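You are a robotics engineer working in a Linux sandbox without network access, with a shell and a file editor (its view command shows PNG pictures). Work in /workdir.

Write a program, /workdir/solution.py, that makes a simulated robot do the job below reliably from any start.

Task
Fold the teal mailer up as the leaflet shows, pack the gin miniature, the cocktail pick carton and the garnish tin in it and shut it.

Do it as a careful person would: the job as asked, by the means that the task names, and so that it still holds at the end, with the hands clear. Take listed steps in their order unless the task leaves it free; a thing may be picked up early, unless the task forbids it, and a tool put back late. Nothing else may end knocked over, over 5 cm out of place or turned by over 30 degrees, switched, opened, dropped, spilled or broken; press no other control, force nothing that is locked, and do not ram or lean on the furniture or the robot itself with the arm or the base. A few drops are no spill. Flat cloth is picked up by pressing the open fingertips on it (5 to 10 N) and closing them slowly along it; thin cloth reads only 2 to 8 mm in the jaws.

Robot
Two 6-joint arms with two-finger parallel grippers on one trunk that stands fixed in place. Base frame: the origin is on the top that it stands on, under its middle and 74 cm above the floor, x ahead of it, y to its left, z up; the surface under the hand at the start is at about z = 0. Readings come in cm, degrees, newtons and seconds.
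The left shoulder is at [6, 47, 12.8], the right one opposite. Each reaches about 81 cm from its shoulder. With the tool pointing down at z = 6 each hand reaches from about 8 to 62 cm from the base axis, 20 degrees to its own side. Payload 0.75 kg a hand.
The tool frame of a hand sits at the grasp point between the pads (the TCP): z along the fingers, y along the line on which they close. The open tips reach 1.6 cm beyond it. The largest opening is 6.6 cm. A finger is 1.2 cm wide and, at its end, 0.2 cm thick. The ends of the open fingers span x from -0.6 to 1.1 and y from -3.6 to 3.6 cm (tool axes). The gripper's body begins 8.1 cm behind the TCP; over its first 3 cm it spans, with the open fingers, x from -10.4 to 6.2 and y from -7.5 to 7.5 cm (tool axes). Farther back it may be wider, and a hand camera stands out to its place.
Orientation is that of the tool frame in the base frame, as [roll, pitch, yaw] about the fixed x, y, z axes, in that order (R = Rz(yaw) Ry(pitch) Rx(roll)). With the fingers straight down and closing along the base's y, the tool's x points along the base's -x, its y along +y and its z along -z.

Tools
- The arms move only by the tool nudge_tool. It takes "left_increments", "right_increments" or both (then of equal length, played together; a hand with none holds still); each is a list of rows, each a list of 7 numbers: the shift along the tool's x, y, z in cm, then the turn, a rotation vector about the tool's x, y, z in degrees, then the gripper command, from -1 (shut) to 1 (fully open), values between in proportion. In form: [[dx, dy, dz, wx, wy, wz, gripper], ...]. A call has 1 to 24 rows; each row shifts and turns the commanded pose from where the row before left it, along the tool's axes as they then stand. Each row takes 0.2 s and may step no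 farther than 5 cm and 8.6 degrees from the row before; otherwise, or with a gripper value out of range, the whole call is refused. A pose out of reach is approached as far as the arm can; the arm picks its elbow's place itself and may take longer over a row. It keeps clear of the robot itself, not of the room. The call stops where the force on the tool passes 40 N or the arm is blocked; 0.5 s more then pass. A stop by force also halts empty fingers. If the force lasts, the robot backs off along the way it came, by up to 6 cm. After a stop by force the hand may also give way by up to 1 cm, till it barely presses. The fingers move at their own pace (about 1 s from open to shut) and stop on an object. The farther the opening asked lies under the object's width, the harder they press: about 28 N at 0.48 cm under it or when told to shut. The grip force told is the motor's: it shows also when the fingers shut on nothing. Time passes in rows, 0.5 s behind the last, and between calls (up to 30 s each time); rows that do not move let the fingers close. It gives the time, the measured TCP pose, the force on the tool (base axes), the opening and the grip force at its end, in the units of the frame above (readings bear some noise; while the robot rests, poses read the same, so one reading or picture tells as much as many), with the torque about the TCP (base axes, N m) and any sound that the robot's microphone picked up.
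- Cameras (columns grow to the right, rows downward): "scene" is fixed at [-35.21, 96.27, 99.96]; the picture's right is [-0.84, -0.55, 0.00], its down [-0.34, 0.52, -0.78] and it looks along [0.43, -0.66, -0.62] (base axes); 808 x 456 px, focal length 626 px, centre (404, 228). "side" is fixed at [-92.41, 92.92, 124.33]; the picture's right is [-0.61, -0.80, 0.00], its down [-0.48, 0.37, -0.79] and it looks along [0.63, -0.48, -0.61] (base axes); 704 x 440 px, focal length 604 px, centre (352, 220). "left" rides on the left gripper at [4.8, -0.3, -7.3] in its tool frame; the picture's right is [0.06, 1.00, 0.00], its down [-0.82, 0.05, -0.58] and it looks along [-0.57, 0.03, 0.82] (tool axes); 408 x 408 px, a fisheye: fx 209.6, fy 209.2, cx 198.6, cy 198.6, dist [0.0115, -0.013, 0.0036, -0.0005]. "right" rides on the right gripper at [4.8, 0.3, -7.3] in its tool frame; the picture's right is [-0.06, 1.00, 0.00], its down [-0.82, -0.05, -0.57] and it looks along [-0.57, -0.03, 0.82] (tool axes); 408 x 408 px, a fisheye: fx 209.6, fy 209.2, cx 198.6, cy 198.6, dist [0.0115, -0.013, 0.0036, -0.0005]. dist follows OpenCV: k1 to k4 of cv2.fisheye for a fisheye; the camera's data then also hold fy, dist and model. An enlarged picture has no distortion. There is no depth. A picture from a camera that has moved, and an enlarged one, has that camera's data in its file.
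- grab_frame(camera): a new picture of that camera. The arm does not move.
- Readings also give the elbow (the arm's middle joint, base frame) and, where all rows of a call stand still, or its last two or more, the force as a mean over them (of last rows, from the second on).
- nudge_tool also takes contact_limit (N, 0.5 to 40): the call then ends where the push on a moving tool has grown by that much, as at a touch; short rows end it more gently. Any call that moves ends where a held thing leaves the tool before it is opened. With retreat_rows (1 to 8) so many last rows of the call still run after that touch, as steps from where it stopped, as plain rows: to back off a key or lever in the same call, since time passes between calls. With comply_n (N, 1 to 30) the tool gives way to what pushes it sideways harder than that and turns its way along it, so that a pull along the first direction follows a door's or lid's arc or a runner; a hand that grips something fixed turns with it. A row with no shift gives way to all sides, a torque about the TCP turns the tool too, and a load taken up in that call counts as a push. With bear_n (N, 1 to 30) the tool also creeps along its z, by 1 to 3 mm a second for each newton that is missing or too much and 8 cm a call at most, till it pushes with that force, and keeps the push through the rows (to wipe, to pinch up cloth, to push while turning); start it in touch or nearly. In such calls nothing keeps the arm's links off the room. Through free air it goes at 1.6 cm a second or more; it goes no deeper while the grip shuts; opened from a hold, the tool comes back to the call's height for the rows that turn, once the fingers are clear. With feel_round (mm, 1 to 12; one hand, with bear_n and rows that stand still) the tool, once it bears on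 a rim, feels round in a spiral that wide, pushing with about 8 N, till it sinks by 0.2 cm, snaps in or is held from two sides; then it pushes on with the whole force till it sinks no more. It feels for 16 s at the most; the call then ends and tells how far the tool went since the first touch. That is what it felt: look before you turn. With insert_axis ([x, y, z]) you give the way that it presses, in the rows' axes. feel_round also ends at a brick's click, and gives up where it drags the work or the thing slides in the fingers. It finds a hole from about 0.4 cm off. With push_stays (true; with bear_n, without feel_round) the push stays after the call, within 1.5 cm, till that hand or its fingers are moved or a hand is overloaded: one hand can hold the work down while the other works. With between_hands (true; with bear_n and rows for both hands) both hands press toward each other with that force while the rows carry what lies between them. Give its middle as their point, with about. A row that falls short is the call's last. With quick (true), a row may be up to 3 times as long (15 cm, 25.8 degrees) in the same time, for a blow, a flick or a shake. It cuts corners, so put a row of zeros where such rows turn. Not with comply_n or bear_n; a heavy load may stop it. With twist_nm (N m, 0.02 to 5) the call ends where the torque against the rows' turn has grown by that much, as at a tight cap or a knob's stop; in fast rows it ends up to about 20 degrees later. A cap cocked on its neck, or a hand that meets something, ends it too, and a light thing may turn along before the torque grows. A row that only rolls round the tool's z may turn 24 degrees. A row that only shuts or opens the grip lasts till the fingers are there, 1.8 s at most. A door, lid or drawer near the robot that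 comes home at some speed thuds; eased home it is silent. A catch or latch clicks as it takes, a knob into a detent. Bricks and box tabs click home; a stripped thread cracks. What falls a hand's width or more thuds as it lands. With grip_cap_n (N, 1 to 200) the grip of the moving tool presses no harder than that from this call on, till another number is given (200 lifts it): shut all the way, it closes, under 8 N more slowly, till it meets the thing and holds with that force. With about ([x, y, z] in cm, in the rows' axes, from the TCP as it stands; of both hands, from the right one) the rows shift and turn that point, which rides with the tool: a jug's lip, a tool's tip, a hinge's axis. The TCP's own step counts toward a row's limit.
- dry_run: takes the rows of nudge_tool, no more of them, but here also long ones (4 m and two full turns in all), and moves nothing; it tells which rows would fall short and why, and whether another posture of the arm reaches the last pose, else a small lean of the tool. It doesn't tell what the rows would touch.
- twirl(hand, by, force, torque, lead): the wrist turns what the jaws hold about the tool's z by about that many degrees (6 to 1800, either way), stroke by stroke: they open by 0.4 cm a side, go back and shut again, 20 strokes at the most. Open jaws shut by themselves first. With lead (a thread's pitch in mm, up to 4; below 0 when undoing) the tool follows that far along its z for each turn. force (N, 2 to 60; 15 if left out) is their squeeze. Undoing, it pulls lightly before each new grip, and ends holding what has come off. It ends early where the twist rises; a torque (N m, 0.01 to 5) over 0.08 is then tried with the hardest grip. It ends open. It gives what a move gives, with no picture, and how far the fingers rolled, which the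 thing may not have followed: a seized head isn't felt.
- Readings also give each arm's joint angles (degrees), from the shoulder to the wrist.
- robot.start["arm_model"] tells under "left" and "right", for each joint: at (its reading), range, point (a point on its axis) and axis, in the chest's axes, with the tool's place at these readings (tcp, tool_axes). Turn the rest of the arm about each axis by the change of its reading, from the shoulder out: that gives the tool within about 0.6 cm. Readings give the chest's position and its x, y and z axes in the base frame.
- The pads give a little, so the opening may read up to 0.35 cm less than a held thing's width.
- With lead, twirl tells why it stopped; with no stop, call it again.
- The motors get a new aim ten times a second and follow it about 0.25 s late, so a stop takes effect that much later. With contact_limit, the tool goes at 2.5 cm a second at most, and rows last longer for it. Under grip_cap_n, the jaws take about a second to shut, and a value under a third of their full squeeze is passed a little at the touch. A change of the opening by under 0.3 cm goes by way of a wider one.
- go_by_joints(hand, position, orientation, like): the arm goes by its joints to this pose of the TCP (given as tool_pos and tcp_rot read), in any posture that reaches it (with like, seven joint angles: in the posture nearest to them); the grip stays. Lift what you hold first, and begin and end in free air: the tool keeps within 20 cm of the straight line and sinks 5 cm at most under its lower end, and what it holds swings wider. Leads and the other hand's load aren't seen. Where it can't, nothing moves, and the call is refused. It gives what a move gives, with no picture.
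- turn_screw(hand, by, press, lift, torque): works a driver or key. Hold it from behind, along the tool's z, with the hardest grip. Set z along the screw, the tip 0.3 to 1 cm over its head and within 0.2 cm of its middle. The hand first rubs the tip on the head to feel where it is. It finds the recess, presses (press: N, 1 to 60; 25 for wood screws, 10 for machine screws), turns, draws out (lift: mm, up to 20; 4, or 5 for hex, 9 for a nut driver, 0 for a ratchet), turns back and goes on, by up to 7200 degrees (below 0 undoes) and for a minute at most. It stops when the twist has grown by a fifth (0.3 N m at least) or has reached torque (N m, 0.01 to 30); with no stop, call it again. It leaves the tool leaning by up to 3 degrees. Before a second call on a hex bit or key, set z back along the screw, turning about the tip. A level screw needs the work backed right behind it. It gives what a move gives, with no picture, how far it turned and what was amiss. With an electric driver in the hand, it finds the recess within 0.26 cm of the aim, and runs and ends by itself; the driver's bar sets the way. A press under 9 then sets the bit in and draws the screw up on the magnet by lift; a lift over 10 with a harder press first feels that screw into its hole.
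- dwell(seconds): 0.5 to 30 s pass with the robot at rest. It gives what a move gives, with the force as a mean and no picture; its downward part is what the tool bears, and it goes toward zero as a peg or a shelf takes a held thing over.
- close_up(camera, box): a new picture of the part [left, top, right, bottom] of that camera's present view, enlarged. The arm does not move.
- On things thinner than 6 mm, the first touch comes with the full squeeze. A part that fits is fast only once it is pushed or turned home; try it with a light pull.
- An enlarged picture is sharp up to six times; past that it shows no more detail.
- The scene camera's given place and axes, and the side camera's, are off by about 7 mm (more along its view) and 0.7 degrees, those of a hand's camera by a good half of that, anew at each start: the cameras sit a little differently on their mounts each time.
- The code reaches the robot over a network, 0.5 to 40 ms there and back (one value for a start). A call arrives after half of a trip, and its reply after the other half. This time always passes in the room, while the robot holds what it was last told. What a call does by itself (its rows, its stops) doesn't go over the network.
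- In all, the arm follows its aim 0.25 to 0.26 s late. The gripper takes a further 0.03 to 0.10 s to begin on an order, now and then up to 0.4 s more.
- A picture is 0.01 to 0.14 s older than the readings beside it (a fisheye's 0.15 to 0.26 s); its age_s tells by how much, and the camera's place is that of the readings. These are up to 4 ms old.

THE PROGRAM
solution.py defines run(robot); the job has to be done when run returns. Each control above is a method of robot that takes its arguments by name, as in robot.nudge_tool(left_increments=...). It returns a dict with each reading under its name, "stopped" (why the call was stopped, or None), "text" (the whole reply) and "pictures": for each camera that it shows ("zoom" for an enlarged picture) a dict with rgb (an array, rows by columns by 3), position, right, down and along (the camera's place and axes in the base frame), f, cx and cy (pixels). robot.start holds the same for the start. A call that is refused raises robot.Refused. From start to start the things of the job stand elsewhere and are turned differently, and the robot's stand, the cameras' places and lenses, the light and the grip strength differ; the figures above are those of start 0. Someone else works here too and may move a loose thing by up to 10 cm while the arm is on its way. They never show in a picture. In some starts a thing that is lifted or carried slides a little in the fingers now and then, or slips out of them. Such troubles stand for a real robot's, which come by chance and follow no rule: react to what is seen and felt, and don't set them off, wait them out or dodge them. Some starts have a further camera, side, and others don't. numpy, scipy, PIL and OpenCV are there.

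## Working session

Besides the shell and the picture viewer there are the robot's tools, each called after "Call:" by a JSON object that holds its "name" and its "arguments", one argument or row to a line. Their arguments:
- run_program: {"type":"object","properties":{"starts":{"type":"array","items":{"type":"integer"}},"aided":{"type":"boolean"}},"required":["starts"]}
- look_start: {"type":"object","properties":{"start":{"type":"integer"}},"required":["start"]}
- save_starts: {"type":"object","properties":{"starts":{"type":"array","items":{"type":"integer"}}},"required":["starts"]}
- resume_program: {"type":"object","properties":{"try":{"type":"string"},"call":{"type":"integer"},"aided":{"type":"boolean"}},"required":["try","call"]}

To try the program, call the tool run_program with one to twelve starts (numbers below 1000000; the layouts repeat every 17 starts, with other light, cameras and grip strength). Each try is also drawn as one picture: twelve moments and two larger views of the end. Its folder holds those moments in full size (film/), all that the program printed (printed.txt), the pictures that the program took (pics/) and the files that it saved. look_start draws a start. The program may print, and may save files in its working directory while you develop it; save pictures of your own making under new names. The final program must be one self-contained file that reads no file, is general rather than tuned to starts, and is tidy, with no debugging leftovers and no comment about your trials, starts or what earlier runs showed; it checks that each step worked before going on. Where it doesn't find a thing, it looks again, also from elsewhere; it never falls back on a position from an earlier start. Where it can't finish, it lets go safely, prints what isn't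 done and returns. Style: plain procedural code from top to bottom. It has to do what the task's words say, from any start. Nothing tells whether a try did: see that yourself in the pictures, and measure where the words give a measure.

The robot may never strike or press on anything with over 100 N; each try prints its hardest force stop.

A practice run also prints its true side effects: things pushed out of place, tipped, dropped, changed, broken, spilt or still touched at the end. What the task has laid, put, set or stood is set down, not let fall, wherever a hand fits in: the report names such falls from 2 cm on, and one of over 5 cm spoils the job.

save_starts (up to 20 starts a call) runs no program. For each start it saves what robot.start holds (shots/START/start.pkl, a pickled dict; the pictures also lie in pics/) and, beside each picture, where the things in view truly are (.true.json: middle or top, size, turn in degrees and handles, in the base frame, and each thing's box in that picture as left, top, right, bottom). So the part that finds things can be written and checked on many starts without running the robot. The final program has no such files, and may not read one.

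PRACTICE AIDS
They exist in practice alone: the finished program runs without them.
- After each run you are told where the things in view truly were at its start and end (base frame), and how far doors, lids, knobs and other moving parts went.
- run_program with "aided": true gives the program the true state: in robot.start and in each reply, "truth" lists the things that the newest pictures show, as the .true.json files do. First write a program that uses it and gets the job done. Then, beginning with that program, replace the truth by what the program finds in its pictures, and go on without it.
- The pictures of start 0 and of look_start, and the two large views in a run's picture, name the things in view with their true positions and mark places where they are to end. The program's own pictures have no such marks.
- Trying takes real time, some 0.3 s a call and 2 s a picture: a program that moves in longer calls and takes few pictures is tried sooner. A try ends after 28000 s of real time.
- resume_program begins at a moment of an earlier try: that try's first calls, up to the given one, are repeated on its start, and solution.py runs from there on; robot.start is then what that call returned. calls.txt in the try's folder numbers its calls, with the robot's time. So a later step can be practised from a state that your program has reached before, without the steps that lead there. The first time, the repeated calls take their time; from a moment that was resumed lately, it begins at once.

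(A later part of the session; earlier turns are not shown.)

```bash
cd /workdir; cat dev/ed.py; cat src/c_move.py src/f_pack.py
```

```text
def sub(f,a,b,n=1):
    p='/workdir/src/'+f; s=open(p).read()
    assert s.count(a)>=1,(f,a[:60])
    assert n is None or s.count(a)==n,(f,a[:60],s.count(a))
    open(p,'w').write(s.replace(a,b))
def between(f,a,b,new):
    p='/workdir/src/'+f; s=open(p).read(); i=s.index(a); j=s.index(b,i+1) if b else len(s)
    open(p,'w').write(s[:i]+new+s[j:])


# ---------------------------------------------------------------- moving
# A waypoint is (place of the TCP, orientation, opening in cm, force that the tool is to exert).

JOINT_STIFFNESS = A(200, 230, 260, 110, 300, 100)
OPEN = 6.6
NO_FORCE = np.zeros(3)


def call(name, **arguments):
    reply = getattr(S.robot, name)(**arguments)
    S.r = {**S.r, **reply}
    S.clicks += sum(line.count("click") for line in reply["text"].split("\n") if line.startswith("heard"))
    return reply


def begin(robot):
    S.robot, S.r, S.fixed, S.angle, S.place, S.tray = robot, dict(robot.start), {}, {}, {}, False
    S.holder, S.leaflet, S.peels = None, np.zeros((0, 3)), 0
    S.clicks, S.fixed_cameras = 0, [camera for camera in robot.start["pictures"] if camera not in HANDS]
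    S.offset = {h: np.zeros(6) for h in HANDS}
    S.sent = {h: read_pose(h) for h in HANDS}
    S.aim = {h: (*read_pose(h), OPEN, NO_FORCE) for h in HANDS}
    S.given_mount = {}
    for h in HANDS:
        (p, R), at = read_pose(h), camera_pose(robot.start["pictures"][h])
        S.given_mount[h] = (R.T @ (at[0] - p), R.T @ at[1])
    S.mount = dict(S.given_mount)


def joint_lag(h, q):
    """How far each joint stays behind its command for its friction, degrees."""
    return A(0.15, 0.42, 0.45, 0.16, 0.23, 0.18) + A(0, 0.105, 0, 0, 0.1, 0) * np.abs(weight_torque(h, q))


def joint_give(h, q, force):
    """How far the command must lead each joint for the fingertips to exert a force, degrees."""
    P, axes, p, R = chain(h, q)
    return np.degrees(np.cross(axes, (p + R @ TIP - P) / 100) @ force / JOINT_STIFFNESS)


def line(a, b, step=3.0, turn=7.0, rows=1):
    """Waypoints from a to b."""
    w, d = vec(a[1].T @ b[1]), b[0] - a[0]
    n = int(max(rows, np.ceil(np.linalg.norm(d) / step - 1e-6), np.ceil(np.linalg.norm(w) / turn - 1e-6)))
    return [(a[0] + d * t, a[1] @ rv(w * t), *(u + (v - u) * t for u, v in zip(a[2:], b[2:])))
            for t in np.arange(1, n + 1) / n]


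def route(start, stops, step=3.0, turn=7.0, rows=1):
    """Waypoints from start through the stops."""
    return [w for a, b in zip([start] + stops, stops) for w in line(a, b, step, turn, rows)]


def commands(h, waypoints):
    """The poses to send so that the true tool follows the waypoints despite offsets and friction."""
    q = read_joints(h)
    sent = ik(h, *S.sent[h], q)
    lead = np.zeros(6) if sent is None else sent - q - joint_give(h, q, S.aim[h][3])
    out = []
    for p, R, gap, force in waypoints:
        want = ik(h, p, R, q + S.offset[h])
        if want is None:
            raise GiveUp("a pose is out of the %s arm's reach" % h)
        want = want - S.offset[h]
        lag = joint_lag(h, want)
        moves = np.abs(want - q) > 0.06
        lead = np.where(moves, np.sign(want - q) * lag, np.clip(lead, -0.7 * lag, 0.7 * lag))
        q = np.where(moves, want, q)
        out.append((*fk(h, q + lead + joint_give(h, q, force)), gap))
    return out


def play(paths, holding=False, **options):
    """Run waypoints for one hand or both together. Returns why it was stopped (a touch, a lost hold), or None."""
    n = max(len(p) for p in paths.values())
    paths = {h: p + [p[-1]] * (n - len(p)) for h, p in paths.items()}
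    while n:
        wanted = {h: commands(h, p[:24]) for h, p in paths.items()}
        rows, last, done = {h: [] for h in paths}, {h: (*S.sent[h], S.aim[h][2]) for h in paths}, 0
        origin = []
        for i in range(min(n, 24)):
            k = max(len(line(last[h], wanted[h][i], 4.9, 8.5)) for h in paths)
            if done and len(rows[next(iter(rows))]) + k > 24:
                break
            for h in paths:
                for b in line(last[h], wanted[h][i], 4.9, 8.5, k):
                    a = last[h]
                    rows[h].append([*map(float, a[1].T @ (b[0] - a[0])), *map(float, vec(a[1].T @ b[1])),
                                    float(np.clip(2 * b[2] / OPEN - 1, -1, 1))])
                    last[h] = b
            done, origin = done + 1, origin + [i] * k
        reply = call("nudge_tool", **{h + "_increments": rows[h] for h in paths}, **options)
        for h in paths:
            S.sent[h], S.aim[h] = last[h][:2], paths[h][done - 1]
        stopped = reply["stopped"]
        if stopped:
            lost = "left the tool" in stopped
            for h in paths if lost else HANDS:
                S.sent[h], S.aim[h] = read_pose(h), (*pose(h), S.aim[h][2], NO_FORCE)
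            if not lost and "as was asked" not in stopped:
                raise GiveUp("a hand met something in its way")
            if not lost or holding:
                return stopped
            done = max(1, origin[int(re.search(r"row (\d+)", stopped).group(1)) - 1])
        for h in paths:
            if not S.aim[h][3].any():
                (p, R), aim = pose(h), S.aim[h]
                S.sent[h] = (S.sent[h][0] + 0.55 * np.clip(p - aim[0], -0.6, 0.6),
                             rv(0.4 * np.clip(vec(R @ aim[1].T), -1, 1)) @ S.sent[h][1])
        paths, n = {h: p[done:] for h, p in paths.items()}, n - done
    return None


def go(h, *stops, step=3.0, turn=7.0, rows=1, **options):
    return play({h: route(S.aim[h], list(stops), step, turn, rows)}, **options)


def shifted(w, d, gap=None):
    """The waypoint w moved by d (base frame), exerting no force."""
    return w[0] + d, w[1], w[2] if gap is None else gap, NO_FORCE


def grip(h, gap, squeeze=200):
    play({h: [(*S.aim[h][:2], gap, S.aim[h][3])] * 2}, grip_cap_n=squeeze)


def settle(*hands, within=0.12, tries=2):
    """Take out what is left of the difference between the hands and their aims."""
    for _ in range(tries):
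        off = [h for h in hands if np.linalg.norm(pose(h)[0] - S.aim[h][0]) > within]
        if off:
            play({h: [S.aim[h]] for h in off})


# Balls (x, y, z, radius) in the tool frame that cover the gripper's body and one finger.
BODY = np.array([[0, 5.7, -9.3, 2.3], [0, -5.7, -9.3, 2.3], [0, 2.4, -9.8, 2.7], [0, -2.4, -9.8, 2.7], [4.9, 0, -7.5, 1.5],
                 [-8.3, 0, -10.6, 2.9], [-4.5, 0, -12, 2], [0, 0, -14, 3], [0, 0, -19, 3.6]])
FINGER = np.array([[0.35, 0.25, 1.0, 0.65], [0.3, 0.7, -0.5, 1.1], [0.15, 1.2, -2.7, 1.6], [0, 1.5, -5.8, 2.0]])
POST_RADIUS = 3.0
BASE_RADIUS = 9.0


def other(h):
    return HANDS[1 - HANDS.index(h)]


def balls(h, q, gap):
    """Middles and radii of balls that cover an arm; the first eight are the fingers'."""
    P, _, p, R = chain(h, q)
    finger = FINGER + [0, gap / 2, 0, 0]
    hand = np.r_[finger, finger * [1, -1, 1, 1], BODY]
    forearm = P[4] + np.arange(0.2, 1.1, 0.2)[:, None] * (P[2] - P[4])
    return np.r_[p + hand[:, :3] @ R.T, forearm], np.r_[hand[:, 3], [3.5] * 5]


def card_points(angles=None):
    """Points all over the mailer's raised panels, and on the other things that stand up from the table."""
    F = frames(S.angle if angles is None else angles, S.box)
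    P = np.concatenate([SURFACES[name] @ F[name][0].T + F[name][1] for name in PANELS])
    things = [thing_points(name, place) for name, place in S.place.items()]
    return np.concatenate([P[P[:, 2] > 0.5], [[0, 0, -99]], S.leaflet, *things])


def room(h, q, gap, card, fingers=False):
    """The least distance from an arm to its base, the post, the other arm, the table and the card."""
    P, r = balls(h, q, gap)
    Q, s = balls(other(h), read_joints(other(h)) + S.offset[other(h)], S.aim[other(h)][2])
    k = 0 if fingers else 8
    base = np.hypot(np.linalg.norm((P - shoulder(h))[:, :2], axis=1), np.maximum(0, P[:, 2] - 6)) - r - BASE_RADIUS
    return min(base[8:].min(), (np.linalg.norm(P[:, :2], axis=1) - r).min() - POST_RADIUS - 1,
               (cdist(P, Q) - r[:, None] - s).min() - 1, (P[k:, 2] - r[k:]).min(), (cdist(P[k:], card).min(1) - r[k:]).min())


def ease(h, waypoints, flip=0, card=None):
    """How far a path keeps from the arm's limits and the stretched wrist (degrees) and from obstacles (mm)."""
    worst, before, card = 99, None, card_points() if card is None else card
    for p, R, gap, _ in waypoints:
        q = ik(h, p, R, flip=flip)
        if q is None or before is not None and np.abs(q - before).max() > 120:
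            return -99
        worst, before = min(worst, margin(q), 1.5 * (abs(q[4]) - 6), q[2] - 16, 10 * room(h, q, gap, card)), q
    return worst


def choose(h, make, options, flips=(0,), enough=15, card=None):
    """The first of the options, and the wrist's side, whose path make(option) is easy enough, else the easiest."""
    best = (-99, None, None)
    for flip in flips:
        for option in options:
            score = ease(h, make(option), flip, card)
            if score >= enough:
                return option, flip
            if score > best[0]:
                best = (score, option, flip)
    if best[0] < 0:
        raise GiveUp("the %s arm finds no posture for the next move" % h)
    return best[1:]


def joint_line(h, a, b, parts=1):
    """Joint angles from a to b, in steps that rows can take, or in parts of such steps."""
    fine = [fk(h, a + (b - a) * s) for s in np.linspace(0, 1, 11)]
    n = max(max(np.linalg.norm(u[0] - v[0]) / 3.6, np.linalg.norm(vec(u[1].T @ v[1])) / 7) for u, v in zip(fine, fine[1:]))
    n = int(np.ceil(parts * max(1, 10 * n, np.abs(b - a).max() / 9)))
    return [a + (b - a) * i / n for i in range(1, n + 1)]


def swing_route(h, w):
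    """Waypoints to w along a straight line in joint angles, the wrist staying bent the way it is."""
    start = read_joints(h) + S.offset[h]
    return [(*fk(h, q), w[2], NO_FORCE) for q in joint_line(h, start, ik(h, *w[:2], flip=int(start[4] < 0)))]


def jump(h, q, gap):
    """Go to the angles q by the joints, which lets the wrist bend over to the other side."""
    aim, q, m = (*fk(h, q), gap, NO_FORCE), q - S.offset[h], -SIDE[h]
    p, R = fk(h, q)
    call("go_by_joints", hand=h, position=p.tolist(),
         orientation=Rotation.from_matrix(R).as_euler("xyz", degrees=True).tolist(),
         like=A(m * q[0], q[1], 0, q[2], m * q[3], q[4], m * q[5]).tolist())
    sag = A(0, 0.2, 0.08, 0, 0, 0) * np.abs(weight_torque(h, q))
    S.sent[h], S.aim[h] = fk(h, q + sag), aim


def travel(h, w, flip=0):
    """Go to w through free air, by way of higher places if the straight way is not clear."""
    now, card, gap = int(read_joints(h)[4] < 0), card_points(), S.aim[h][2]
    a, b = ik(h, *S.aim[h][:2], flip=now), ik(h, *w[:2], flip=flip)
    if a is None or b is None:
        raise GiveUp("a pose is out of the %s arm's reach" % h)
    tight = [(fk(h, q)[0], min(most, 1.3 - room(h, q, g, card, True))) for q, g, most in ((a, gap, 9), (b, w[2], 0.7))]

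    def clearance(q0, q1, gap):
        """The least room on the way; where an end of the journey is tight, so may be its last centimetres."""
        return min(room(h, q, gap, card, True) + max(0, *(lack - 0.2 * np.linalg.norm(fk(h, q)[0] - p) for p, lack in tight))
                   for q in joint_line(h, q0, q1, 2))

    def ways_out(end, q):
        """For places near an end: how far off, how clear the way there is, and the angles."""
        ways = []
        for back, out, up in ((0, 0, 0), (4, 0, 0), (0, 0, 4), (8, 0, 2), (0, 0, 8), (0, 4, 8), (0, 8, 4), (6, 4, 8), (0, 8, 14),
                              (0, 14, 10), (0, 14, 20), (0, 22, 20)):
            via = ik(h, end[0] - back * end[1][:, 2] + A(0.2 * out, SIDE[h] * out, up), end[1], flip=int(q[4] < 0))
            if not back + out + up or margin(via) > 2 and abs(via[4]) > 7 and np.abs(via - q).max() < 100:
                ways.append((back + out + up, clearance(q, via, end[2]), via))
        return ways

    starts, ends, best = ways_out(S.aim[h], a), ways_out(w, b), (-99, None, None)
    for u, v in sorted(((u, v) for u in starts for v in ends), key=lambda pair: pair[0][0] + pair[1][0]):
        if min(u[1], v[1]) > best[0]:
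            clear = min(u[1], v[1], clearance(u[2], v[2], w[2]) - 3 * (now != flip))
            best = max(best, (clear, u[2], v[2]), key=lambda way: way[0])
        if best[0] >= 1.2:
            break
    if best[0] < 0.2:
        raise GiveUp("the %s arm finds no clear way" % h)
    legs = [[(*fk(h, q), g, NO_FORCE) for q in joint_line(h, *leg)]
            for leg, g in (((a, best[1]), gap), (best[1:], w[2]), ((best[2], b), w[2]))]
    if now == flip:
        return play({h: legs[0] + legs[1] + legs[2]})
    play({h: legs[0] + [shifted(legs[0][-1], 0, w[2])]})
    jump(h, best[2], w[2])
    return play({h: legs[2]})


def at_box(u, v, z):
    return A(*S.box[:2], 0) + Rz(S.box[2]) @ A(u, v, z)


def in_box(p):
    return Rz(S.box[2]).T @ (p - A(*S.box[:2], 0))


def toward(s, azimuth=0):
    """The level box-frame direction from side s to the middle, turned toward the lid by azimuth."""
    return A(-s * cos(azimuth), sin(azimuth), 0)


def lean(d, e, sx=1):
    """Box-frame orientation: fingers toward the level direction d, e degrees below the level,
    finger sx below the other."""
    z, x = d * cos(e) - Z * sin(e), -sx * np.cross(Z, d)
    return np.stack([x, np.cross(z, x), z], 1)


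def astride(d, e):
    """Box-frame orientation: fingers toward the level direction d, e degrees below the level, side by side."""
    return tool(d * cos(e) - Z * sin(e), np.cross(Z, d))


def tip_at(p, R, gap=0.0, finger=0, force=NO_FORCE):
    """The waypoint that has a fingertip (finger -1 or 1, or 0 for the middle) at p; all in the box frame."""
    M = Rz(S.box[2])
    return at_box(*p) - M @ R @ (TIP + Y * finger * gap / 2), M @ R, gap, M @ np.asarray(force, float)


# ---------------------------------------------------------------- handling the things

GRIP_AT = {GIN: -0.7, CARTON: 0.0, TIN: 0.0}
FLOOR = 2 * HALF_CARD


def hand_for(place):
    return "left" if place[1] > 0 else "right"


def find_things(names):
    """Look for things all over the table, from other places too if they are not seen at once."""
    for where in LOOKOUTS:
        for h in HANDS:
            travel(h, lookout(h, *where))
        views = [snap(camera) for camera in (*HANDS, *S.fixed_cameras)]
        for name in list(names):
            quality, place = max((spot_thing(c, name) for c in views), key=lambda m: m[0])
            print('found', name[:3], round(quality, 2), place, truth().get(name, {}).get('centre')) #D
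            if quality > 0.55:
                S.place[name], names = place, [n for n in names if n != name]
        if not names:
            return views
    raise GiveUp("the %s was not found" % names[0])


def over_thing(name, place, turn, z, gap):
    """The waypoint for upright fingers on both sides of a thing whose underside is at the height z."""
    R = Rz(place[2] + turn) @ DOWN
    return A(*place[:2], z + 0.4) + Rz(place[2]) @ X * GRIP_AT[name] - R @ TIP, R, gap, NO_FORCE


def look_at(name, h):
    """Bring a thing's place up to date from above it. Returns how far that has changed, or None if it is not there."""
    old = S.place[name]
    quality, new = spot_thing(snap(h), name, old, 14)
    print(' ', name[:3], round(quality, 2), new, truth().get(name, {}).get('centre')) #D
    if quality < 0.35:
        return None
    turn = {GIN: wrap(new[2] - old[2]), CARTON: wrap(2 * (new[2] - old[2])) / 2, TIN: 0}[name]
    S.place[name] = A(*new[:2], old[2] + turn)
    return np.linalg.norm((new - old)[:2]) + abs(turn) / 12


def lower(h, w):
    """Go down gently to w. Returns how far above it the hand has come to rest."""
    go(h, w, step=0.5, contact_limit=16)
    return (pose(h)[0] - w[0])[2]


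def holds(name, h):
    return abs(S.r[h + "_finger_gap"] - WIDTH[name] + 0.15) < 0.5


def packed_at(place):
    return S.tray and (np.abs(in_box(A(*place[:2], 0))[:2]) < (7.5, 4.5)).all()


def free_places(name, clear, turns=(0, 30, -30, 60, -60)):
    """Places on a thing's side of the table at which clear(its outline) leaves a margin, the nearest first."""
    old = S.place[name]
    h = hand_for(old)
    others = np.concatenate([S.leaflet] + [thing_points(n, place) for n, place in S.place.items() if n != name])
    spots = [A(x, y * SIDE[h], old[2] + d) for x in np.arange(2, min(S.edge, 40) - 5.5, 2)
             for y in np.arange(max(56, abs(old[1]) + 2), 21, -2) for d in (turns[:1] if name == TIN else turns)]
    return [p for p in sorted(spots, key=lambda p: np.linalg.norm((p - old) * [1, 1, 0.07]))
            if np.linalg.norm((p - shoulder(h))[:2]) > 19.3 and cdist([[*p[:2], 2]], others).min() > 5.5
            and cdist(thing_points(name, p), others).min() > 2.2 and clear(thing_points(name, p)) > 1.3]


def draw_out(name, h):
    """Press on a thing that lies too near the arm's base to be gripped from above, and slide it out."""
    card = np.r_[swept()[:, :2], [S.box[:2]]]
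    goals = free_places(name, lambda P: cdist(P[:, :2], card).min() - 1.5, (0,))
    if not goals:
        raise GiveUp("there is no room to draw the %s out" % name)
    R = astride(unit((shoulder(h) - A(*S.place[name][:2], 0)) * [1, 1, 0]), 66) @ Rz(180)

    def at(place, z, force=NO_FORCE):
        return A(*place[:2], HEIGHT[name] + 0.25 + z) - R @ TIP, R, 0, force

    travel(h, (*at(S.place[name], 7)[:2], OPEN, NO_FORCE))
    play({h: [S.aim[h]]})
    if look_at(name, h) is not None:
        start, goal = S.place[name], goals[0]
        go(h, at(start, 3), at(start, 0.5), rows=4)
        settle(h, tries=1)
        go(h, at(start, -0.1, -8 * Z), rows=3)
        for k in (0.33, 0.67, 1):
            go(h, at(start + (goal - start) * k, -0.1, 3 * unit((goal - start) * [1, 1, 0]) - 8 * Z), step=0.8)
        let_go(h)
        S.place[name] = A(*goal[:2], start[2])
        show('drawn out',[h]) #D


def pick(name):
    """Take a thing and lift it a little. Returns the hand and its turn against the thing's heading."""
    for _ in range(8):
        h = hand_for(S.place[name])
        if np.linalg.norm((S.place[name] - shoulder(h))[:2]) < 18:
            draw_out(name, h)
        gap = WIDTH[name] + 1.2 if packed_at(S.place[name]) else OPEN

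        def over(z, turn):
            return over_thing(name, S.place[name], turn, z, gap)

        turns = sorted(range(0, 360, 30 if name == TIN else 180), key=lambda t: abs(wrap(S.place[name][2] + t + 45 * SIDE[h])))
        turn = choose(h, lambda t: [over(0, t), over(8, t)], turns)[0]
        travel(h, over(8, turn))
        play({h: [S.aim[h]]})
        change = look_at(name, h)
        if change is None:
            find_things([name])
        elif change < 4 and np.linalg.norm((S.place[name] - shoulder(h))[:2]) > 17.5:
            go(h, over(2.8, turn))
            settle(h)
            change = look_at(name, h)
            if change is not None and change < 1:
                go(h, over(2.3, turn))
                if lower(h, over(0, turn)) < 0.7:
                    grip(h, 0)
                    if holds(name, h) and not go(h, shifted(S.aim[h], Z * 1.3), holding=True) and holds(name, h):
                        return h, turn
                    grip(h, gap)
                show('missed',[h]) #D
            go(h, shifted(S.aim[h], Z * 6))
    raise GiveUp("the %s could not be picked up" % name)


def carry_thing(name, h, w):
    """Carry the held thing to w, close above the table unless something lies on the way. Returns whether it is still held."""
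    direct = [fk(h, q) for q in joint_line(h, *(ik(h, *end[:2], read_joints(h)) for end in (S.aim[h], w)), 2)]
    others = [thing_points(n, place)[:, :2] for n, place in S.place.items() if n != name and not packed_at(place)]

    def path(nearer):
        """The way that passes so many cm nearer to the arm's base, and so farther from the mailer."""
        steps = [S.aim[h]]
        for k, (p, R) in zip(np.linspace(0, 1, len(direct)), direct):
            out = (p - shoulder(h)) * [1, 1, 0]
            steps.append((p - unit(out) * np.clip(np.linalg.norm(out) - 20, 0, nearer * min(1, 4 * k, 4 - 4 * k)), R, 0, NO_FORCE))
        z = 3.3 if others and cdist([p[:2] for p, *_ in steps], np.concatenate(others)).min() < 6.5 else 1.3
        return [shifted(step, Z * (z + 0.4 + TIP[2] - step[0][2])) for step in steps]

    nearer = max((0, 3, 6, 9, 12), key=lambda nearer: min(20, ease(h, path(nearer)[1:])))
    print('  carry', nearer, round(ease(h, path(nearer)[1:]))) #D
    return not go(h, *path(nearer), w, step=4, turn=8, holding=True) and holds(name, h)


def drop_off(h, name):
    grip(h, WIDTH[name] + 0.6)
    go(h, shifted(S.aim[h], Z * 8), step=2)
    grip(h, OPEN)


def let_everything_go():
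    """Set down what a hand still carries, open the fingers and draw them back."""
    S.holder = None
    for h in HANDS:
        try:
            if S.aim[h][2] < 0.1 and S.r[h + "_finger_gap"] > 3:
                lower(h, shifted(S.aim[h], Z * (0.3 + TIP[2] - S.aim[h][0][2])))
                release(h, min(OPEN, S.r[h + "_finger_gap"] + 0.8), 8)
            elif S.aim[h][0][2] < 25:
                release(h, max(3.0, S.aim[h][2]), 6)
        except GiveUp:
            pass


def back_off():
    """Let go with both hands, take them out of the way, and look where the mailer is."""
    let_everything_go()
    park(*HANDS)
    locate(*HANDS, first=18, shift=2)


def set_down(name, h, turn, clear):
    """Carry the held thing to the nearest free place at which clear(its outline) is above zero, and leave it there."""
    spot = choose(h, lambda p: [over_thing(name, p, turn, z, OPEN) for z in (0, 8)], free_places(name, clear)[:40])[0]
    if carry_thing(name, h, over_thing(name, spot, turn, 1.3, 0)):
        lower(h, over_thing(name, spot, turn, -0.1, 0))
        S.place[name] = spot
    drop_off(h, name)


def set_aside(name, clear):
    for _ in range(5):
        try:
            h, turn = pick(name)
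            set_down(name, h, turn, clear)
            if look_at(name, h) is None:
                find_things([name])
        except GiveUp:
            why() #D
            back_off()
            find_things([name])
        if clear(thing_points(name, S.place[name])) > 0:
            return
    raise GiveUp("the %s could not be moved out of the way" % name)


def slip_in_hand(c, name, h, place, z):
    """How far the held thing lies from where the grip should have it (base frame), from the hand's picture."""
    (p, R), (q, Q) = pose(h), S.aim[h][:2]
    turn = R @ Q.T
    origin, axes = p + turn @ (A(*place[:2], z) - q), turn @ Rz(place[2])
    x, quality = fit_thing(c, c["at"], name, lambda x: (axes @ rv(Y * x[2]), origin + R[:, 0] * x[0] + Z * x[1]), A(0.5, 0.3, 4))
    print('  slip', x, round(quality, 2)) #D
    return Q[:, 0] * x[0] * (quality > 0.3)


def tray_stays(h):
    """Look at the mailer with the hand's camera. Returns the picture, or None if the mailer is no longer where it was."""
    expected = S.box
    try:
        c = locate(h)[0]
    except GiveUp:
        return None
    if np.abs((S.box - expected) / (2.5, 2.5, 8)).max() < 1:
        return c
    S.box = expected
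    return None


def put_in(name, h, turn, u, z):
    """Set the held thing down in the tray, u from its middle, on what is z high. Returns whether that worked."""
    s = SIDE[h]

    def spot(u):
        return A(*at_box(u, 0.25, 0)[:2], S.box[2] - 90 - turn)

    def over(u, z, slip=0.0):
        return shifted(over_thing(name, spot(u), turn, z, 0), -slip)

    if not (carry_thing(name, h, over(22 * s, 2.0)) and tray_stays(other(h))):
        return False
    if go(h, over(19 * s, 6.8), over(u, 6.8), holding=True):
        return False
    for _ in range(3):
        settle(h)
        meant = spot(u)
        c = tray_stays(h)
        if not (c and holds(name, h)):
            return False
        slip = slip_in_hand(c, name, h, meant, 6.8)
        go(h, over(u, 5.8, slip))
        settle(h)
        if lower(h, over(u, z - 0.1, slip)) < 1.1:
            break
        show('blocked', [h]) #D
        go(h, over(u, 6.8), step=1.5)
    else:
        return False
    drop_off(h, name)
    quality, S.place[name] = spot_thing(locate(h)[0], name, spot(u), 6, z)
    print('packed', name[:3], round(quality, 2), in_box(A(*S.place[name][:2], 0)), truth().get(name, {}).get('foot_top_z')) #D
    return quality > 0.3 and np.linalg.norm((S.place[name] - spot(u))[:2]) < 1.3


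def put_back(name, h, turn):
    """Take the held thing away from the mailer and lay it on the table again."""
    u, v, _ = in_box(S.aim[h][0])
    if not go(h, shifted(S.aim[h], at_box(26 * SIDE[h], v, 0) - at_box(u, v, 0)), holding=True):
        locate(*HANDS, first=18, shift=2)
        card = np.r_[swept()[:, :2], [S.box[:2]]]
        set_down(name, h, turn, lambda P: min(cdist(P[:, :2], card).min() - 4, np.abs(P[:, 1]).min() - 22))


def pack(name, u, z):
    for _ in range(5):
        try:
            fetch_back("left" if S.box[1] > 0 else "right")
            h, turn = pick(name)
            if put_in(name, h, turn, u, z):
                return park(h)
            if holds(name, h):
                put_back(name, h, turn)
        except GiveUp:
            why() #D
            pass
        back_off()
        find_things([name])
    raise GiveUp("the %s could not be packed" % name)
```

```bash
cd /workdir; cat src/e_fold.py
```

```text
# ---------------------------------------------------------------- holding and shifting the mailer

def pressing(u, v, azimuth, e, s, height=0.0, force=0.0):
    """The waypoint for shut fingers from side s, height above the card at (u, v), pressing with force."""
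    return tip_at((u, v, 0.11 + 0.52 * cos(e) + height), astride(toward(s, azimuth), e), force=(0, 0, -force))


def bear_down(h, force):
    go(h, (*S.aim[h][:3], -0.7 * force * Z), rows=3)
    for _ in range(3):
        missing = force + 4 - S.r[h + "_ft_force"][2]
        if missing > 2:
            go(h, (*S.aim[h][:3], S.aim[h][3] - Z * min(missing, 7)), rows=2)


def hold_down(h, u, v, postures, force=15, card=None):
    """Press the card onto the table at (u, v), in the first easy one of the postures (azimuth, lean)."""
    s = SIDE[h]
    posture, flip = choose(h, lambda o: [pressing(u, v, *o, s, 4), pressing(u, v, *o, s)], postures, card=card)
    travel(h, pressing(u, v, *posture, s, 4), flip)
    go(h, pressing(u, v, *posture, s, 0.4))
    settle(h, tries=1)
    go(h, pressing(u, v, *posture, s), rows=3)
    bear_down(h, force)


def let_go(*hands, up=5):
    play({h: line(S.aim[h], shifted(S.aim[h], Z * 0.2), rows=2) + [shifted(S.aim[h], Z * up * k) for k in (0.3, 1)]
          for h in hands})


PRESS_POINTS = [A(s * u, v, 0) for s in (1, -1) for u, v in (
    (17, 3), (17, 0), (17, -3), (11.5, 3), (11.5, 0), (11.5, -3), (11.5, -7.5), (10.5, 7.5), (9.5, 16), (6.5, 3), (6.5, -8), (3, -8),
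    (3, 13), (3, 18))]


def slide_mailer(goal, force=7):
    """Press on the flat card with both hands and slide the mailer to the goal. A hand that starts to jam gives way."""
    start, turn = S.box, wrap(goal[2] - S.box[2])
    n = int(max(np.linalg.norm((goal - start)[:2]) / 0.8, abs(turn) / 3, 4))
    places = [A(*(start + (goal - start) * k)[:2], wrap(start[2] + turn * k)) for k in np.linspace(0, 1, n + 1)]

    def track(point):
        return np.array([A(x, y, 0) + Rz(yaw) @ point for x, y, yaw in places])

    def from_base(h, P):
        return cdist(P[:, :2], [shoulder(h)[:2]]).min()

    def pressable(h, P):
        return from_base(h, P) > 20.5 and np.linalg.norm(P, axis=1).min() > 8 and P[:, 0].max() < S.edge - 1

    def overrun(P):
        """How far the finger passes the safe part of the card if the card follows it less than half the way."""
        x, y, yaw = places[2 * n // 5]
        u, v, _ = Rz(yaw).T @ (P[-1] - A(x, y, 0))
        return max(0, min(max(abs(u) - 18.5, abs(v) - 4), max(abs(u) - 7, -9.5 - v, v - 24)))

    def path(h, P, azimuth, e):
        R = astride(A(-sin(azimuth), -SIDE[h] * cos(azimuth), 0), e)
        return [(p + Z * (0.11 + 0.52 * cos(e)) - R @ TIP, R, 0, -force * Z) for p in P]

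    paths, middle = {}, track(2 * Y)[n // 2]
    for h in HANDS:
        tracks = sorted((P for P in map(track, PRESS_POINTS) if pressable(h, P)),
                        key=lambda P: 0.3 * abs((P[n // 2] - middle)[0]) - SIDE[h] * P[n // 2, 1]
                        + 2 * max(0, 28 - from_base(h, P)) + 2.5 * overrun(P))
        options = [(P, a, e) for P in tracks[:12] for a in (0, -25, 25, -50, 50) for e in (65, 55, 78)]
        path_h = path(h, *choose(h, lambda o: some(path(h, *o), 4), options, enough=22)[0])
        travel(h, shifted(path_h[0], Z * 4))
        paths[h] = [(*b[:3], min(1, i / 3) * (b[3] + 0.7 * force * unit_rows(b[0] - a[0])))
                    for i, (a, b) in enumerate(zip(path_h[:1] + path_h, path_h))]
    play({h: line(S.aim[h], shifted(paths[h][0], Z * 0.4)) for h in HANDS})
    play({h: line(S.aim[h], paths[h][0], rows=2) for h in HANDS})
    relief = {h: Z * 0.7 * max(0, (pose(h)[0] - S.aim[h][0])[2] - 0.1) for h in HANDS}
    for i in range(1, n + 1, 2):
        felt = {h: A(*S.r[h + "_ft_force"]) for h in HANDS}
        for h in HANDS:
            relief[h] += A(0.04, 0.04, 0.03) * (felt[h] - np.clip(felt[h], (-9, -9, 5), (9, 9, 12)))
        print('    felt', *[felt[h].round() for h in HANDS], *[relief[h].round(1) for h in HANDS]) #D
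        if play({h: [(p + relief[h], *rest) for p, *rest in paths[h][i:i + 2]] for h in HANDS}, contact_limit=20):
            break
        S.box = places[min(i + 1, n)]
    let_go(*HANDS)


# ---------------------------------------------------------------- folding

def swept(*changes):
    """Points on the card in its present shape and in each of the changed ones."""
    return np.concatenate([card_points({**S.angle, **change}) for change in ({},) + changes])


def arc(hinge, d, a, r):
    """The point r from a crease on a panel that lay behind it, looking along d, and is turned up by a."""
    return A(*hinge, 0.05) - d * r * cos(a) + Z * r * sin(a)


def some(path, n=5):
    return [path[i] for i in np.linspace(0, len(path) - 1, n).astype(int)]


def approach(h, make, options, flips=(0,), after=None):
    """Choose a posture for the path make(option), go to its start and look at the mailer from there."""
    for _ in range(3):
        option, flip = choose(h, lambda o: some(make(o)), options, flips, card=card_points({**S.angle, **(after or {})}))
        travel(h, make(option)[0], flip)
        look(h)
        if np.linalg.norm(make(option)[0][0] - S.aim[h][0]) < 1.8:
            return option
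    raise GiveUp("the mailer does not stay in its place")


def place_blank(h, goal, within):
    for _ in range(10):
        off = A(*(goal - S.box)[:2], wrap(goal[2] - S.box[2]))
        if np.abs(off / within).max() < 1:
            return
        slide_mailer(S.box + off * min(1.08, 13 / np.linalg.norm(off[:2]), 38 / (abs(off[2]) + 1e-6)))
        inspect(h, first=24, shift=3)
        print('slid', S.box, angles()) #D
    raise GiveUp("the flat mailer does not slide into place")


def turning_places():
    """Places through which the flat blank is turned till its front is away from the robot, on a spot with room for that."""
    turn = wrap(90 - S.box[2])
    if abs(turn) < 45:
        return []
    spots = [A(x, y, 0) for x in np.arange(14, min(26, S.edge - 8)) for y in range(-12, 13)]
    middle = max(spots, key=lambda p: min(25, leaflet_distance([p])) - 0.1 * np.linalg.norm(p - 22 * X))
    yaws = np.linspace(90 - turn, 90, int(abs(turn) / 31) + 2)
    return [A(*(middle - Rz(yaw) @ Y * 5)[:2], yaw) for yaw in yaws]


def under_front(h, posture, a, r, z=0.0, force=NO_FORCE):
    """The waypoint for the lower open finger at the front wall, r from its crease, the wall standing at the angle a."""
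    return tip_at(arc((3 * SIDE[h], -5.35), Y, a, r) + Z * z, lean(Y, *posture), OPEN, posture[1], force)


def lift_front_edge(h):
    """Hook the flat front wall's edge with the lower open finger and bend the wall up far enough to stay off the table.
    A finger that loses the edge runs on over the card, and then tries again at another lean."""
    overhangs = S.peeling[0] + 10.7 > S.edge
    for place in turning_places():
        place_blank(h, place, (2, 4, 12))
    place_blank(h, S.peeling, (0.6 if overhangs else 1.2, 2.5, 2.5))
    park(h)
    s = SIDE[h]

    def path(posture):
        def at(*where):
            return under_front(h, posture, *where)

        return ([at(0, 5.8, 5), at(0, 5.8, 0.45), at(0, 5.8, 0.1), at(0, 5.8, -0.1), at(0, 5.8, -0.1, -4 * Z)]
                + [at(0, 5.8 - 0.5 * k, -0.1, 14 * k * Y - (4 + 7 * k * k) * Z) for k in (0.3, 0.6, 0.8, 1, 1)]
                + [at(a, 5.3, 0, np.interp(a, [20, 50], [14, 6]) * (Y * cos(a / 2) - Z * sin(a / 2)))
                   for a in (6, 13, 21, 30, 39, 47, 52, 52)]
                + [at(52, 5.3), at(45, 7), at(50, 10)])

    hold_down(other(h), 1.5 * s, 4, [(a, e) for a in (-45, -30, -15, 0) for e in (50, 58)], 17)
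    for _ in range(6):
        leans = (60, 67, 74, 81) if overhangs else np.roll((62, 72, 67, 59, 76), -S.peels)
        S.peels += 1
        posture = approach(h, path, [(e, sx) for e in leans for sx in (s, -s)])
        go(h, path(posture)[1])
        settle(h)
        play({h: path(posture)[2:12]})
        p, R = pose(h)
        hooked = overhangs or in_box(p + R @ (TIP + Y * posture[1] * OPEN / 2))[1] < -9.85
        print('  hook', posture, in_box(p + R @ (TIP + Y * posture[1] * OPEN / 2)), angles()) #D
        if hooked:
            play({h: path(posture)[12:]})
            break
        go(h, shifted(S.aim[h], Z * 3))
    print('  peel', posture, angles()) #D
    let_go(other(h))


def push_front_over(h):
    """Card springs back by nearly half, so the wall is laid far over the floor and held there for a while."""
    def path(posture):
        R, sx = lean(Y, *posture), posture[1]
        steps = [(45, 10), (20, 7.2), (6, 6.4), (8, 5.2), (14, 4.6)] + [(a, 4.3) for a in np.linspace(22, 162, 17)]
        return [tip_at(arc((5 * s, -5.35), Y, a, r), R, OPEN, sx, -5 * Z * (a > 150)) for a, r in steps]

    if not S.angle["front"]:
        lift_front_edge(h)
    s = SIDE[h]
    park(h)
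    hold_down(other(h), -6 * s, 2.5, [(a, e) for e in (50, 58) for a in (0, -15, 15, -30)],
              card=swept(*[{"front": a} for a in (60, 90, 120, 157)]))
    posture = approach(h, path, [(e, sx) for e in (66, 73, 80) for sx in (-s, s)])
    play({h: path(posture)})
    show('over',HANDS) #D
    call("dwell", seconds=8)
    play({h: path(posture)[-3:11:-1] + path(posture)[:1]})
    let_go(other(h))


def rolled_up(h, roll, pivot, p, R):
    """A box-frame place and orientation once the mailer is tilted by roll about the line pivot cm out on the side of h."""
    s = SIDE[h]
    turn, pivot = rv(Y * s * roll), A(pivot * s, 0, 0)
    return pivot + turn @ (p - pivot), turn @ R


def wall_grip(h, gap=0.0, roll=0.0, pivot=8.55, u=None):
    """The waypoint for fingers astride the front wall, u from its middle, the mailer rolled up on the far side."""
    s, u = SIDE[h], (5.0 if S.tray else 4.0) if u is None else u
    return tip_at(*rolled_up(h, roll, pivot, A(s * u, -5.35, 3.5 if S.tray else 3.0), astride(toward(s), 56)), gap)


def pinches_card(h):
    print('  gap', S.r[h + "_finger_gap"]) #D
    return S.r[h + "_finger_gap"] > 0.025


def take_front_wall(h, u=None):
    park(other(h))
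    approach(h, lambda _: [shifted(wall_grip(h, 3, u=u), Z * 5)], [None])
    go(h, shifted(wall_grip(h, 3, u=u), Z * 4), wall_grip(h, 3, u=u))
    settle(h, tries=1)
    grip(h, 0)
    if not pinches_card(h):
        raise GiveUp("the front wall was missed")
    S.angle["front"] = 90


def carry(h, goal, u=None):
    """Slide the mailer to the goal by the front wall that the hand holds."""
    start, turn, path = S.box, wrap(goal[2] - S.box[2]), []
    n = int(max(np.linalg.norm((goal - start)[:2]) / 1.5, abs(turn) / 4, 2))
    for k in np.arange(1, n + 1) / n:
        S.box = start + A(*(goal - start)[:2], turn) * k
        path.append(shifted(wall_grip(h, u=u), Z * 0.3 * (k < 1)))
    play({h: path})


def hold_wall(h):
    """Have the hand h hold the mailer down by its front wall, at the working place."""
    if S.holder != h:
        release_wall()
        take_front_wall(h)
        if np.abs((S.box - S.work) / (0.8, 1.5, 3)).max() > 1:
            carry(h, S.work)
        bear_down(h, 12)
        S.holder = h


def fetch_back(h):
    """Leave the mailer standing free at the working place."""
    release_wall()
    if np.abs((S.box - S.work) / (1.5, 2.5, 5)).max() > 1:
        hold_wall(h)
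        release_wall()
        park(h)


def release_wall():
    h, S.holder = S.holder, None
    if h:
        release(h)


def release(h, gap=3.0, back=5.0):
    """Stop pressing, open the fingers and draw them straight back."""
    if S.aim[h][3].any():
        go(h, shifted(S.aim[h], 0), rows=2)
    grip(h, gap)
    go(h, shifted(S.aim[h], -back * S.aim[h][1][:, 2]))


def wing_grip(h, back, lid, wing, roll, gap, out=0.0, force=NO_FORCE):
    """The waypoint for fingers that reach over the lid wing on the hand's side toward its crease, or stand out cm off."""
    s = SIDE[h]
    R, t = frames({"back": back, "lid": lid, ("wing", s): wing})["wing", s]
    p = R @ A(s * 9.9, 17, HALF_CARD) + t + s * out * X
    return tip_at(*rolled_up(other(h), roll, 19.67, p, R @ lean(toward(s), 0, -SIDE[h])), gap, force=force)


def fold_back(h):
    """The other hand lifts the blank by the front wall, so that this one can take a lid wing and lead the back wall
    over by it. The wall is held on the lifted side, where the blank's weight does not twist it in the fingers."""
    g, u, tilt = other(h), -3.5, 11.0
    back, lid = S.angle.get("back", 0), S.angle.get("lid", 0)
    keys = np.array([(0, 0, 15, tilt, 0), (18, 20, 20, 0, 0), (40, 20, 15, 0, 0), (95, -18, 0, 0, 1)] if back < 20 else
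                    [(back, lid, 10, 0, 0), (95, -18, 0, 0, 1)])
    if S.box[1] * SIDE[h] > 5:
        take_front_wall(h)
        carry(h, S.lifting)
        release(h)
    take_front_wall(g, u)
    carry(g, S.lifting if back < 20 else S.work, u)
    play({g: [wall_grip(g, 0, roll, 19.67, u) for roll in np.linspace(0, keys[0, 3], 6)]})
    travel(h, wing_grip(h, *keys[0, :4], OPEN, 6), 1)
    settle(h)
    snap(h); print('  wing', truth().get(('right' if SIDE[h]>0 else 'left')+' lid wing',{}).get('centre'), angles()) #D
    go(h, wing_grip(h, *keys[0, :4], OPEN), step=1.5)
    settle(h, tries=1)
    grip(h, 0)
    show('gripped',HANDS) #D
    if not pinches_card(h):
        raise GiveUp("the lid wing was missed")
    start, paths = S.box, {h: [], g: []}
    for back in np.r_[np.linspace(2, 18, 8), np.linspace(23, 95, 16)]:
        if back > keys[0, 0]:
            back, lid, wing, roll, way = (np.interp(back, keys[:, 0], k) for k in keys.T)
            S.box = start + (S.work - start) * way
            paths[h].append(wing_grip(h, back, lid, wing, roll, 0))
            paths[g].append(wall_grip(g, 0, roll, 19.67, u))
    if play(paths, holding=True):
        raise GiveUp("the lid wing slipped from the fingers")
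    bear_down(g, 12)
    poses = np.linspace((95, -18, 0), (164, -86, 0), 13)
    play({h: [wing_grip(h, *angles, 0, 0, force=-Z * np.interp(angles[0], [120, 164], [0, 8])) for angles in poses]})
    bear_down(h, 20)
    call("dwell", seconds=28)
    show('held',[h]) #D
    play({h: [wing_grip(h, *angles, 0, 0) for angles in np.linspace(poses[-1], (108, -42, 0), 12)]})
    release(h)
    release(g)


def round_ear(s, end, a, r, z):
    """The place for a finger that pushes the front (end -1) or back (1) ear to the angle a, r from its crease."""
    return A(s * 8.33, end * 5.35, z) + r * A(s * cos(a), -end * sin(a), 0) + 0.5 * A(s * sin(a), end * cos(a), 0)


def fold_front_ear(h):
    """Sweep the ear round with one finger and pinch it against the wall, so that it springs back to square."""
    hold_wall(other(h))
    s = SIDE[h]
    R = astride(toward(s), 56)

    def at(a, r=3.4, z=2.4, gap=OPEN):
        p = round_ear(s, -1, a, r, z)
        return tip_at(p, R, np.clip(leaflet_distance([at_box(*p)]) - 2, 1, gap), 1 if R[1, 1] > 0 else -1)

    start = max(min(S.angle["front ear", s], 40) - 40, -100)
    approach(h, lambda _: [at(start, 4, 8)], [None])
    play({h: [at(start, 4, 5), at(start, 4)] + [at(a) for a in np.linspace(start + 12, 135, 18)]})
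    play({h: [tip_at((4.6 * s, -5.75 + gap / 2, 2.2), R, gap) for gap in (4.5, 3.5, 2.5)]
          + [tip_at((4.6 * s, -5.0, 2.2), R, 1.1)] * 4})
    call("dwell", seconds=1.5)
    play({h: [at(a, gap=gap) for a, gap in ((160, 2.5), (145, 4), (130, 5), (115, 6), (100, 6), (85, 6))] + [at(80, z=7)]})


def fold_back_ear(h):
    """Sweep the ear round with one fingertip until it lies nearly against the wall. A low push spares the wall's fold."""
    hold_wall(other(h))
    s = SIDE[h]

    def path(posture):
        e, last = posture

        def at(a, behind=0.0, back=0.0):
            R = astride(toward(s, np.interp(a, [-20, 40, 140], [8, 3, last])), np.interp(a, [-20, 50], [46, e]))
            gap = np.interp(a, [-20, 40], [5.5, 2.6])
            return tip_at(round_ear(s, 1, a, 3.9, 1.0) + Y * behind - back * R[:, 2], R, gap, 1 if R[1, 1] > 0 else -1)

        a = min(S.angle["back ear", s], 0)
        return ([at(a, 1.8, 7), at(a, 1.8, 3.5), at(a, 1.8), at(a + 7, 0.9)] + [at(b) for b in np.linspace(a + 15, 162, 19)]
                + [at(b) for b in (155, 145, 130, 115, 100, 85)] + [at(75, 0, 2), at(70, 0, 7)])

    posture = approach(h, path, [(e, last) for e in (57, 62) for last in (60, 50)])
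    play({h: path(posture)[:23]})
    call("dwell", seconds=5)
    play({h: path(posture)[23:]})
    S.angle.update(back=86, lid=-56)


def flap_path(h, sx, stops):
    """Waypoints from rows (which finger: 1 outer, -1 inner; its tip's u and z; lean; opening) for the side flap."""
    s = SIDE[h]
    return [tip_at((s * u, 0, z), lean(toward(s), e, sx), gap, finger * sx) for finger, u, z, e, gap in stops]


def raise_side(h):
    """Tilt the mailer, put the lower finger under the side flap and bend the flap up and over."""
    s, g = SIDE[h], other(h)
    pivot = 8.55 if S.angle.get(("outer", -s), 0) > 20 else 15
    hold_wall(g)

    def path(posture):
        e, sx = posture
        return flap_path(h, sx, [(1, 22.5, 6, e, OPEN), (1, 21.5, 1.5, e, OPEN), (1, 18.3, 1.5, e, OPEN)]
                         + [(1, 8.58 + 9.3 * cos(a), 9.3 * sin(a), e, OPEN) for a in np.arange(15, 91, 7.5)]
                         + [(1, 8.3 + 3.7 * cos(a), 5.6 + 3.7 * sin(a), e, OPEN) for a in np.arange(100, 171, 10)])

    posture = approach(h, path, [(e, sx) for e in (58, 64, 70) for sx in (s, -s)])
    play({g: [wall_grip(g, 0, roll, pivot) for roll in (0, 3, 6, 9)]})
    play({h: path(posture)[:3]})
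    play({g: [wall_grip(g, 0, roll, pivot) for roll in (6, 3, 0)], h: path(posture)[3:6]})
    bear_down(g, 12)
    play({h: path(posture)[6:]})
    show('over') #D
    call("dwell", seconds=2)
    play({h: flap_path(h, posture[1], [(1, u, z, posture[0], OPEN) for u, z in ((6, 8.5), (9, 10), (13, 11), (17, 11), (20, 11))])})


def side_wall(s, outer, top, inner):
    return {("outer", s): outer, ("top", s): top, ("inner", s): inner}


def lean_front_out(angle):
    """Tilt the held front wall outward a little. If it leans inward, the inner side wall's corner catches on it."""
    if S.holder:
        (p, R, gap, force), foot, turn = S.aim[S.holder], at_box(0, -5.35, 0), rv(Rz(S.box[2]) @ X * angle)
        go(S.holder, (foot + turn @ (p - foot), turn @ R, gap, force), rows=3)


def draw_tabs_down(h):
    """Pinch the double wall lightly and slide the fingers down it, which draws the tabs into the floor's slots."""
    p, R = shifted(S.aim[h], (pose(h)[0] - S.aim[h][0]) * [1, 1, 0])[:2]
    for squeeze in (15, 19, 19):
        for down, force in ((0, 0), (0.2, 0.9), (0.4, 1.3), (0.7, 1.5)):
            if S.clicks < 2:
                go(h, (p - Z * down, R, 0, -force * squeeze * Z), rows=2, grip_cap_n=squeeze)
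                side('drawn',SIDE[h],h) #D
        if S.clicks < 2:
            go(h, (*S.aim[h][:2], 1.0, NO_FORCE), (p, R, 1.0, NO_FORCE), rows=3)
            lean_front_out(1.5)
    release(h, 2.5, 7)


def roll_inner_wall(h):
    """The outer finger stands the outer wall up while the inner one turns the inner wall down and pinches it home."""
    hold_wall(other(h))
    s = SIDE[h]
    curled = S.angle["inner", s] > 30

    def path(posture):
        e, sx = posture
        if curled:
            over = [(1, 18, 8, 50, OPEN), (1, 17, 3.6, 50, OPEN), (1, 8.7, 3.6, 50, OPEN)]
            down = [(5.1, 6.6, 50, 4.7), (5.0, 5.0, 67, 4.0), (5.1, 3.6, 77, 3.7), (5.5, 2.4, 85, 3.2), (6.2, 1.6, 90, 2.5)]
        else:
            over = [(-1, 16, 12, e, 4.6), (-1, 16, 7.8, e, 4.6), (-1, 12, 7.8, e, 4.6), (-1, 9.5, 8.3, e, 4.6),
                    (-1, 7.2, 8.4, e, 4.8), (-1, 5.2, 7.3, e, 5.0)]
            down = [(4.6, 5.9, 70, 5.1), (4.4, 4.6, 78, 5.0), (4.6, 3.2, 85, 4.7), (5.1, 2.1, 90, 4.1), (5.8, 1.5, 90, 3.4),
                    (6.4, 1.4, 90, 2.8)]
        home = [(7.2, 1.4, 90, 1.8), (7.9, 1.4, 90, 0.9), (8.4, 1.4, 90, 0), (8.4, 1.4, 90, 0)]
        return flap_path(h, sx, over + [(-1, *row) for row in down + home])

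    posture = approach(h, path, [(e, sx) for e in (62, 68) for sx in (s, -s)], after=side_wall(s, 90, 90, 90))
    lean_front_out(1.8)
    stops = path(posture)
    for part in (stops[:-8], stops[-8:]):
        go(h, *part, rows=2, step=1.5 if curled else 3)
    side('rolled',s,h) #D
    draw_tabs_down(h)


def click_tabs(h):
    """Press on the inner edge of the side wall's top until both tabs have clicked into the floor. Where they stand
    beside their slots, pinch the double wall together once more."""
    s = SIDE[h]
    if S.angle["outer", s] < 90:
        return roll_inner_wall(h)

    def at(z, force=0.0):
        return tip_at((8.2 * s, 0, z), astride(toward(s), 99), 0, force=(0, 0, -force))

    def pinch(sx):
        return flap_path(h, sx, [(-1, 6.8, 8, 90, 3), (-1, 6.8, 1.4, 90, 3), (-1, 8.4, 1.4, 90, 0), (-1, 8.4, 1.4, 90, 0)])

    release_wall()
    park(other(h))
    approach(h, lambda _: [at(9)], [None])
    go(h, at(6))
    settle(h)
    for force in (0, 5, 10, 15):
        if S.clicks < 2:
            go(h, at(5.5, force), rows=2)
    side('pressed',s,h) #D
    let_go(h)
    if S.clicks < 2:
        stops = pinch(approach(h, pinch, (s, -s)))
        go(h, stops[1])
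        go(h, *stops[2:], rows=4)
        draw_tabs_down(h)
```

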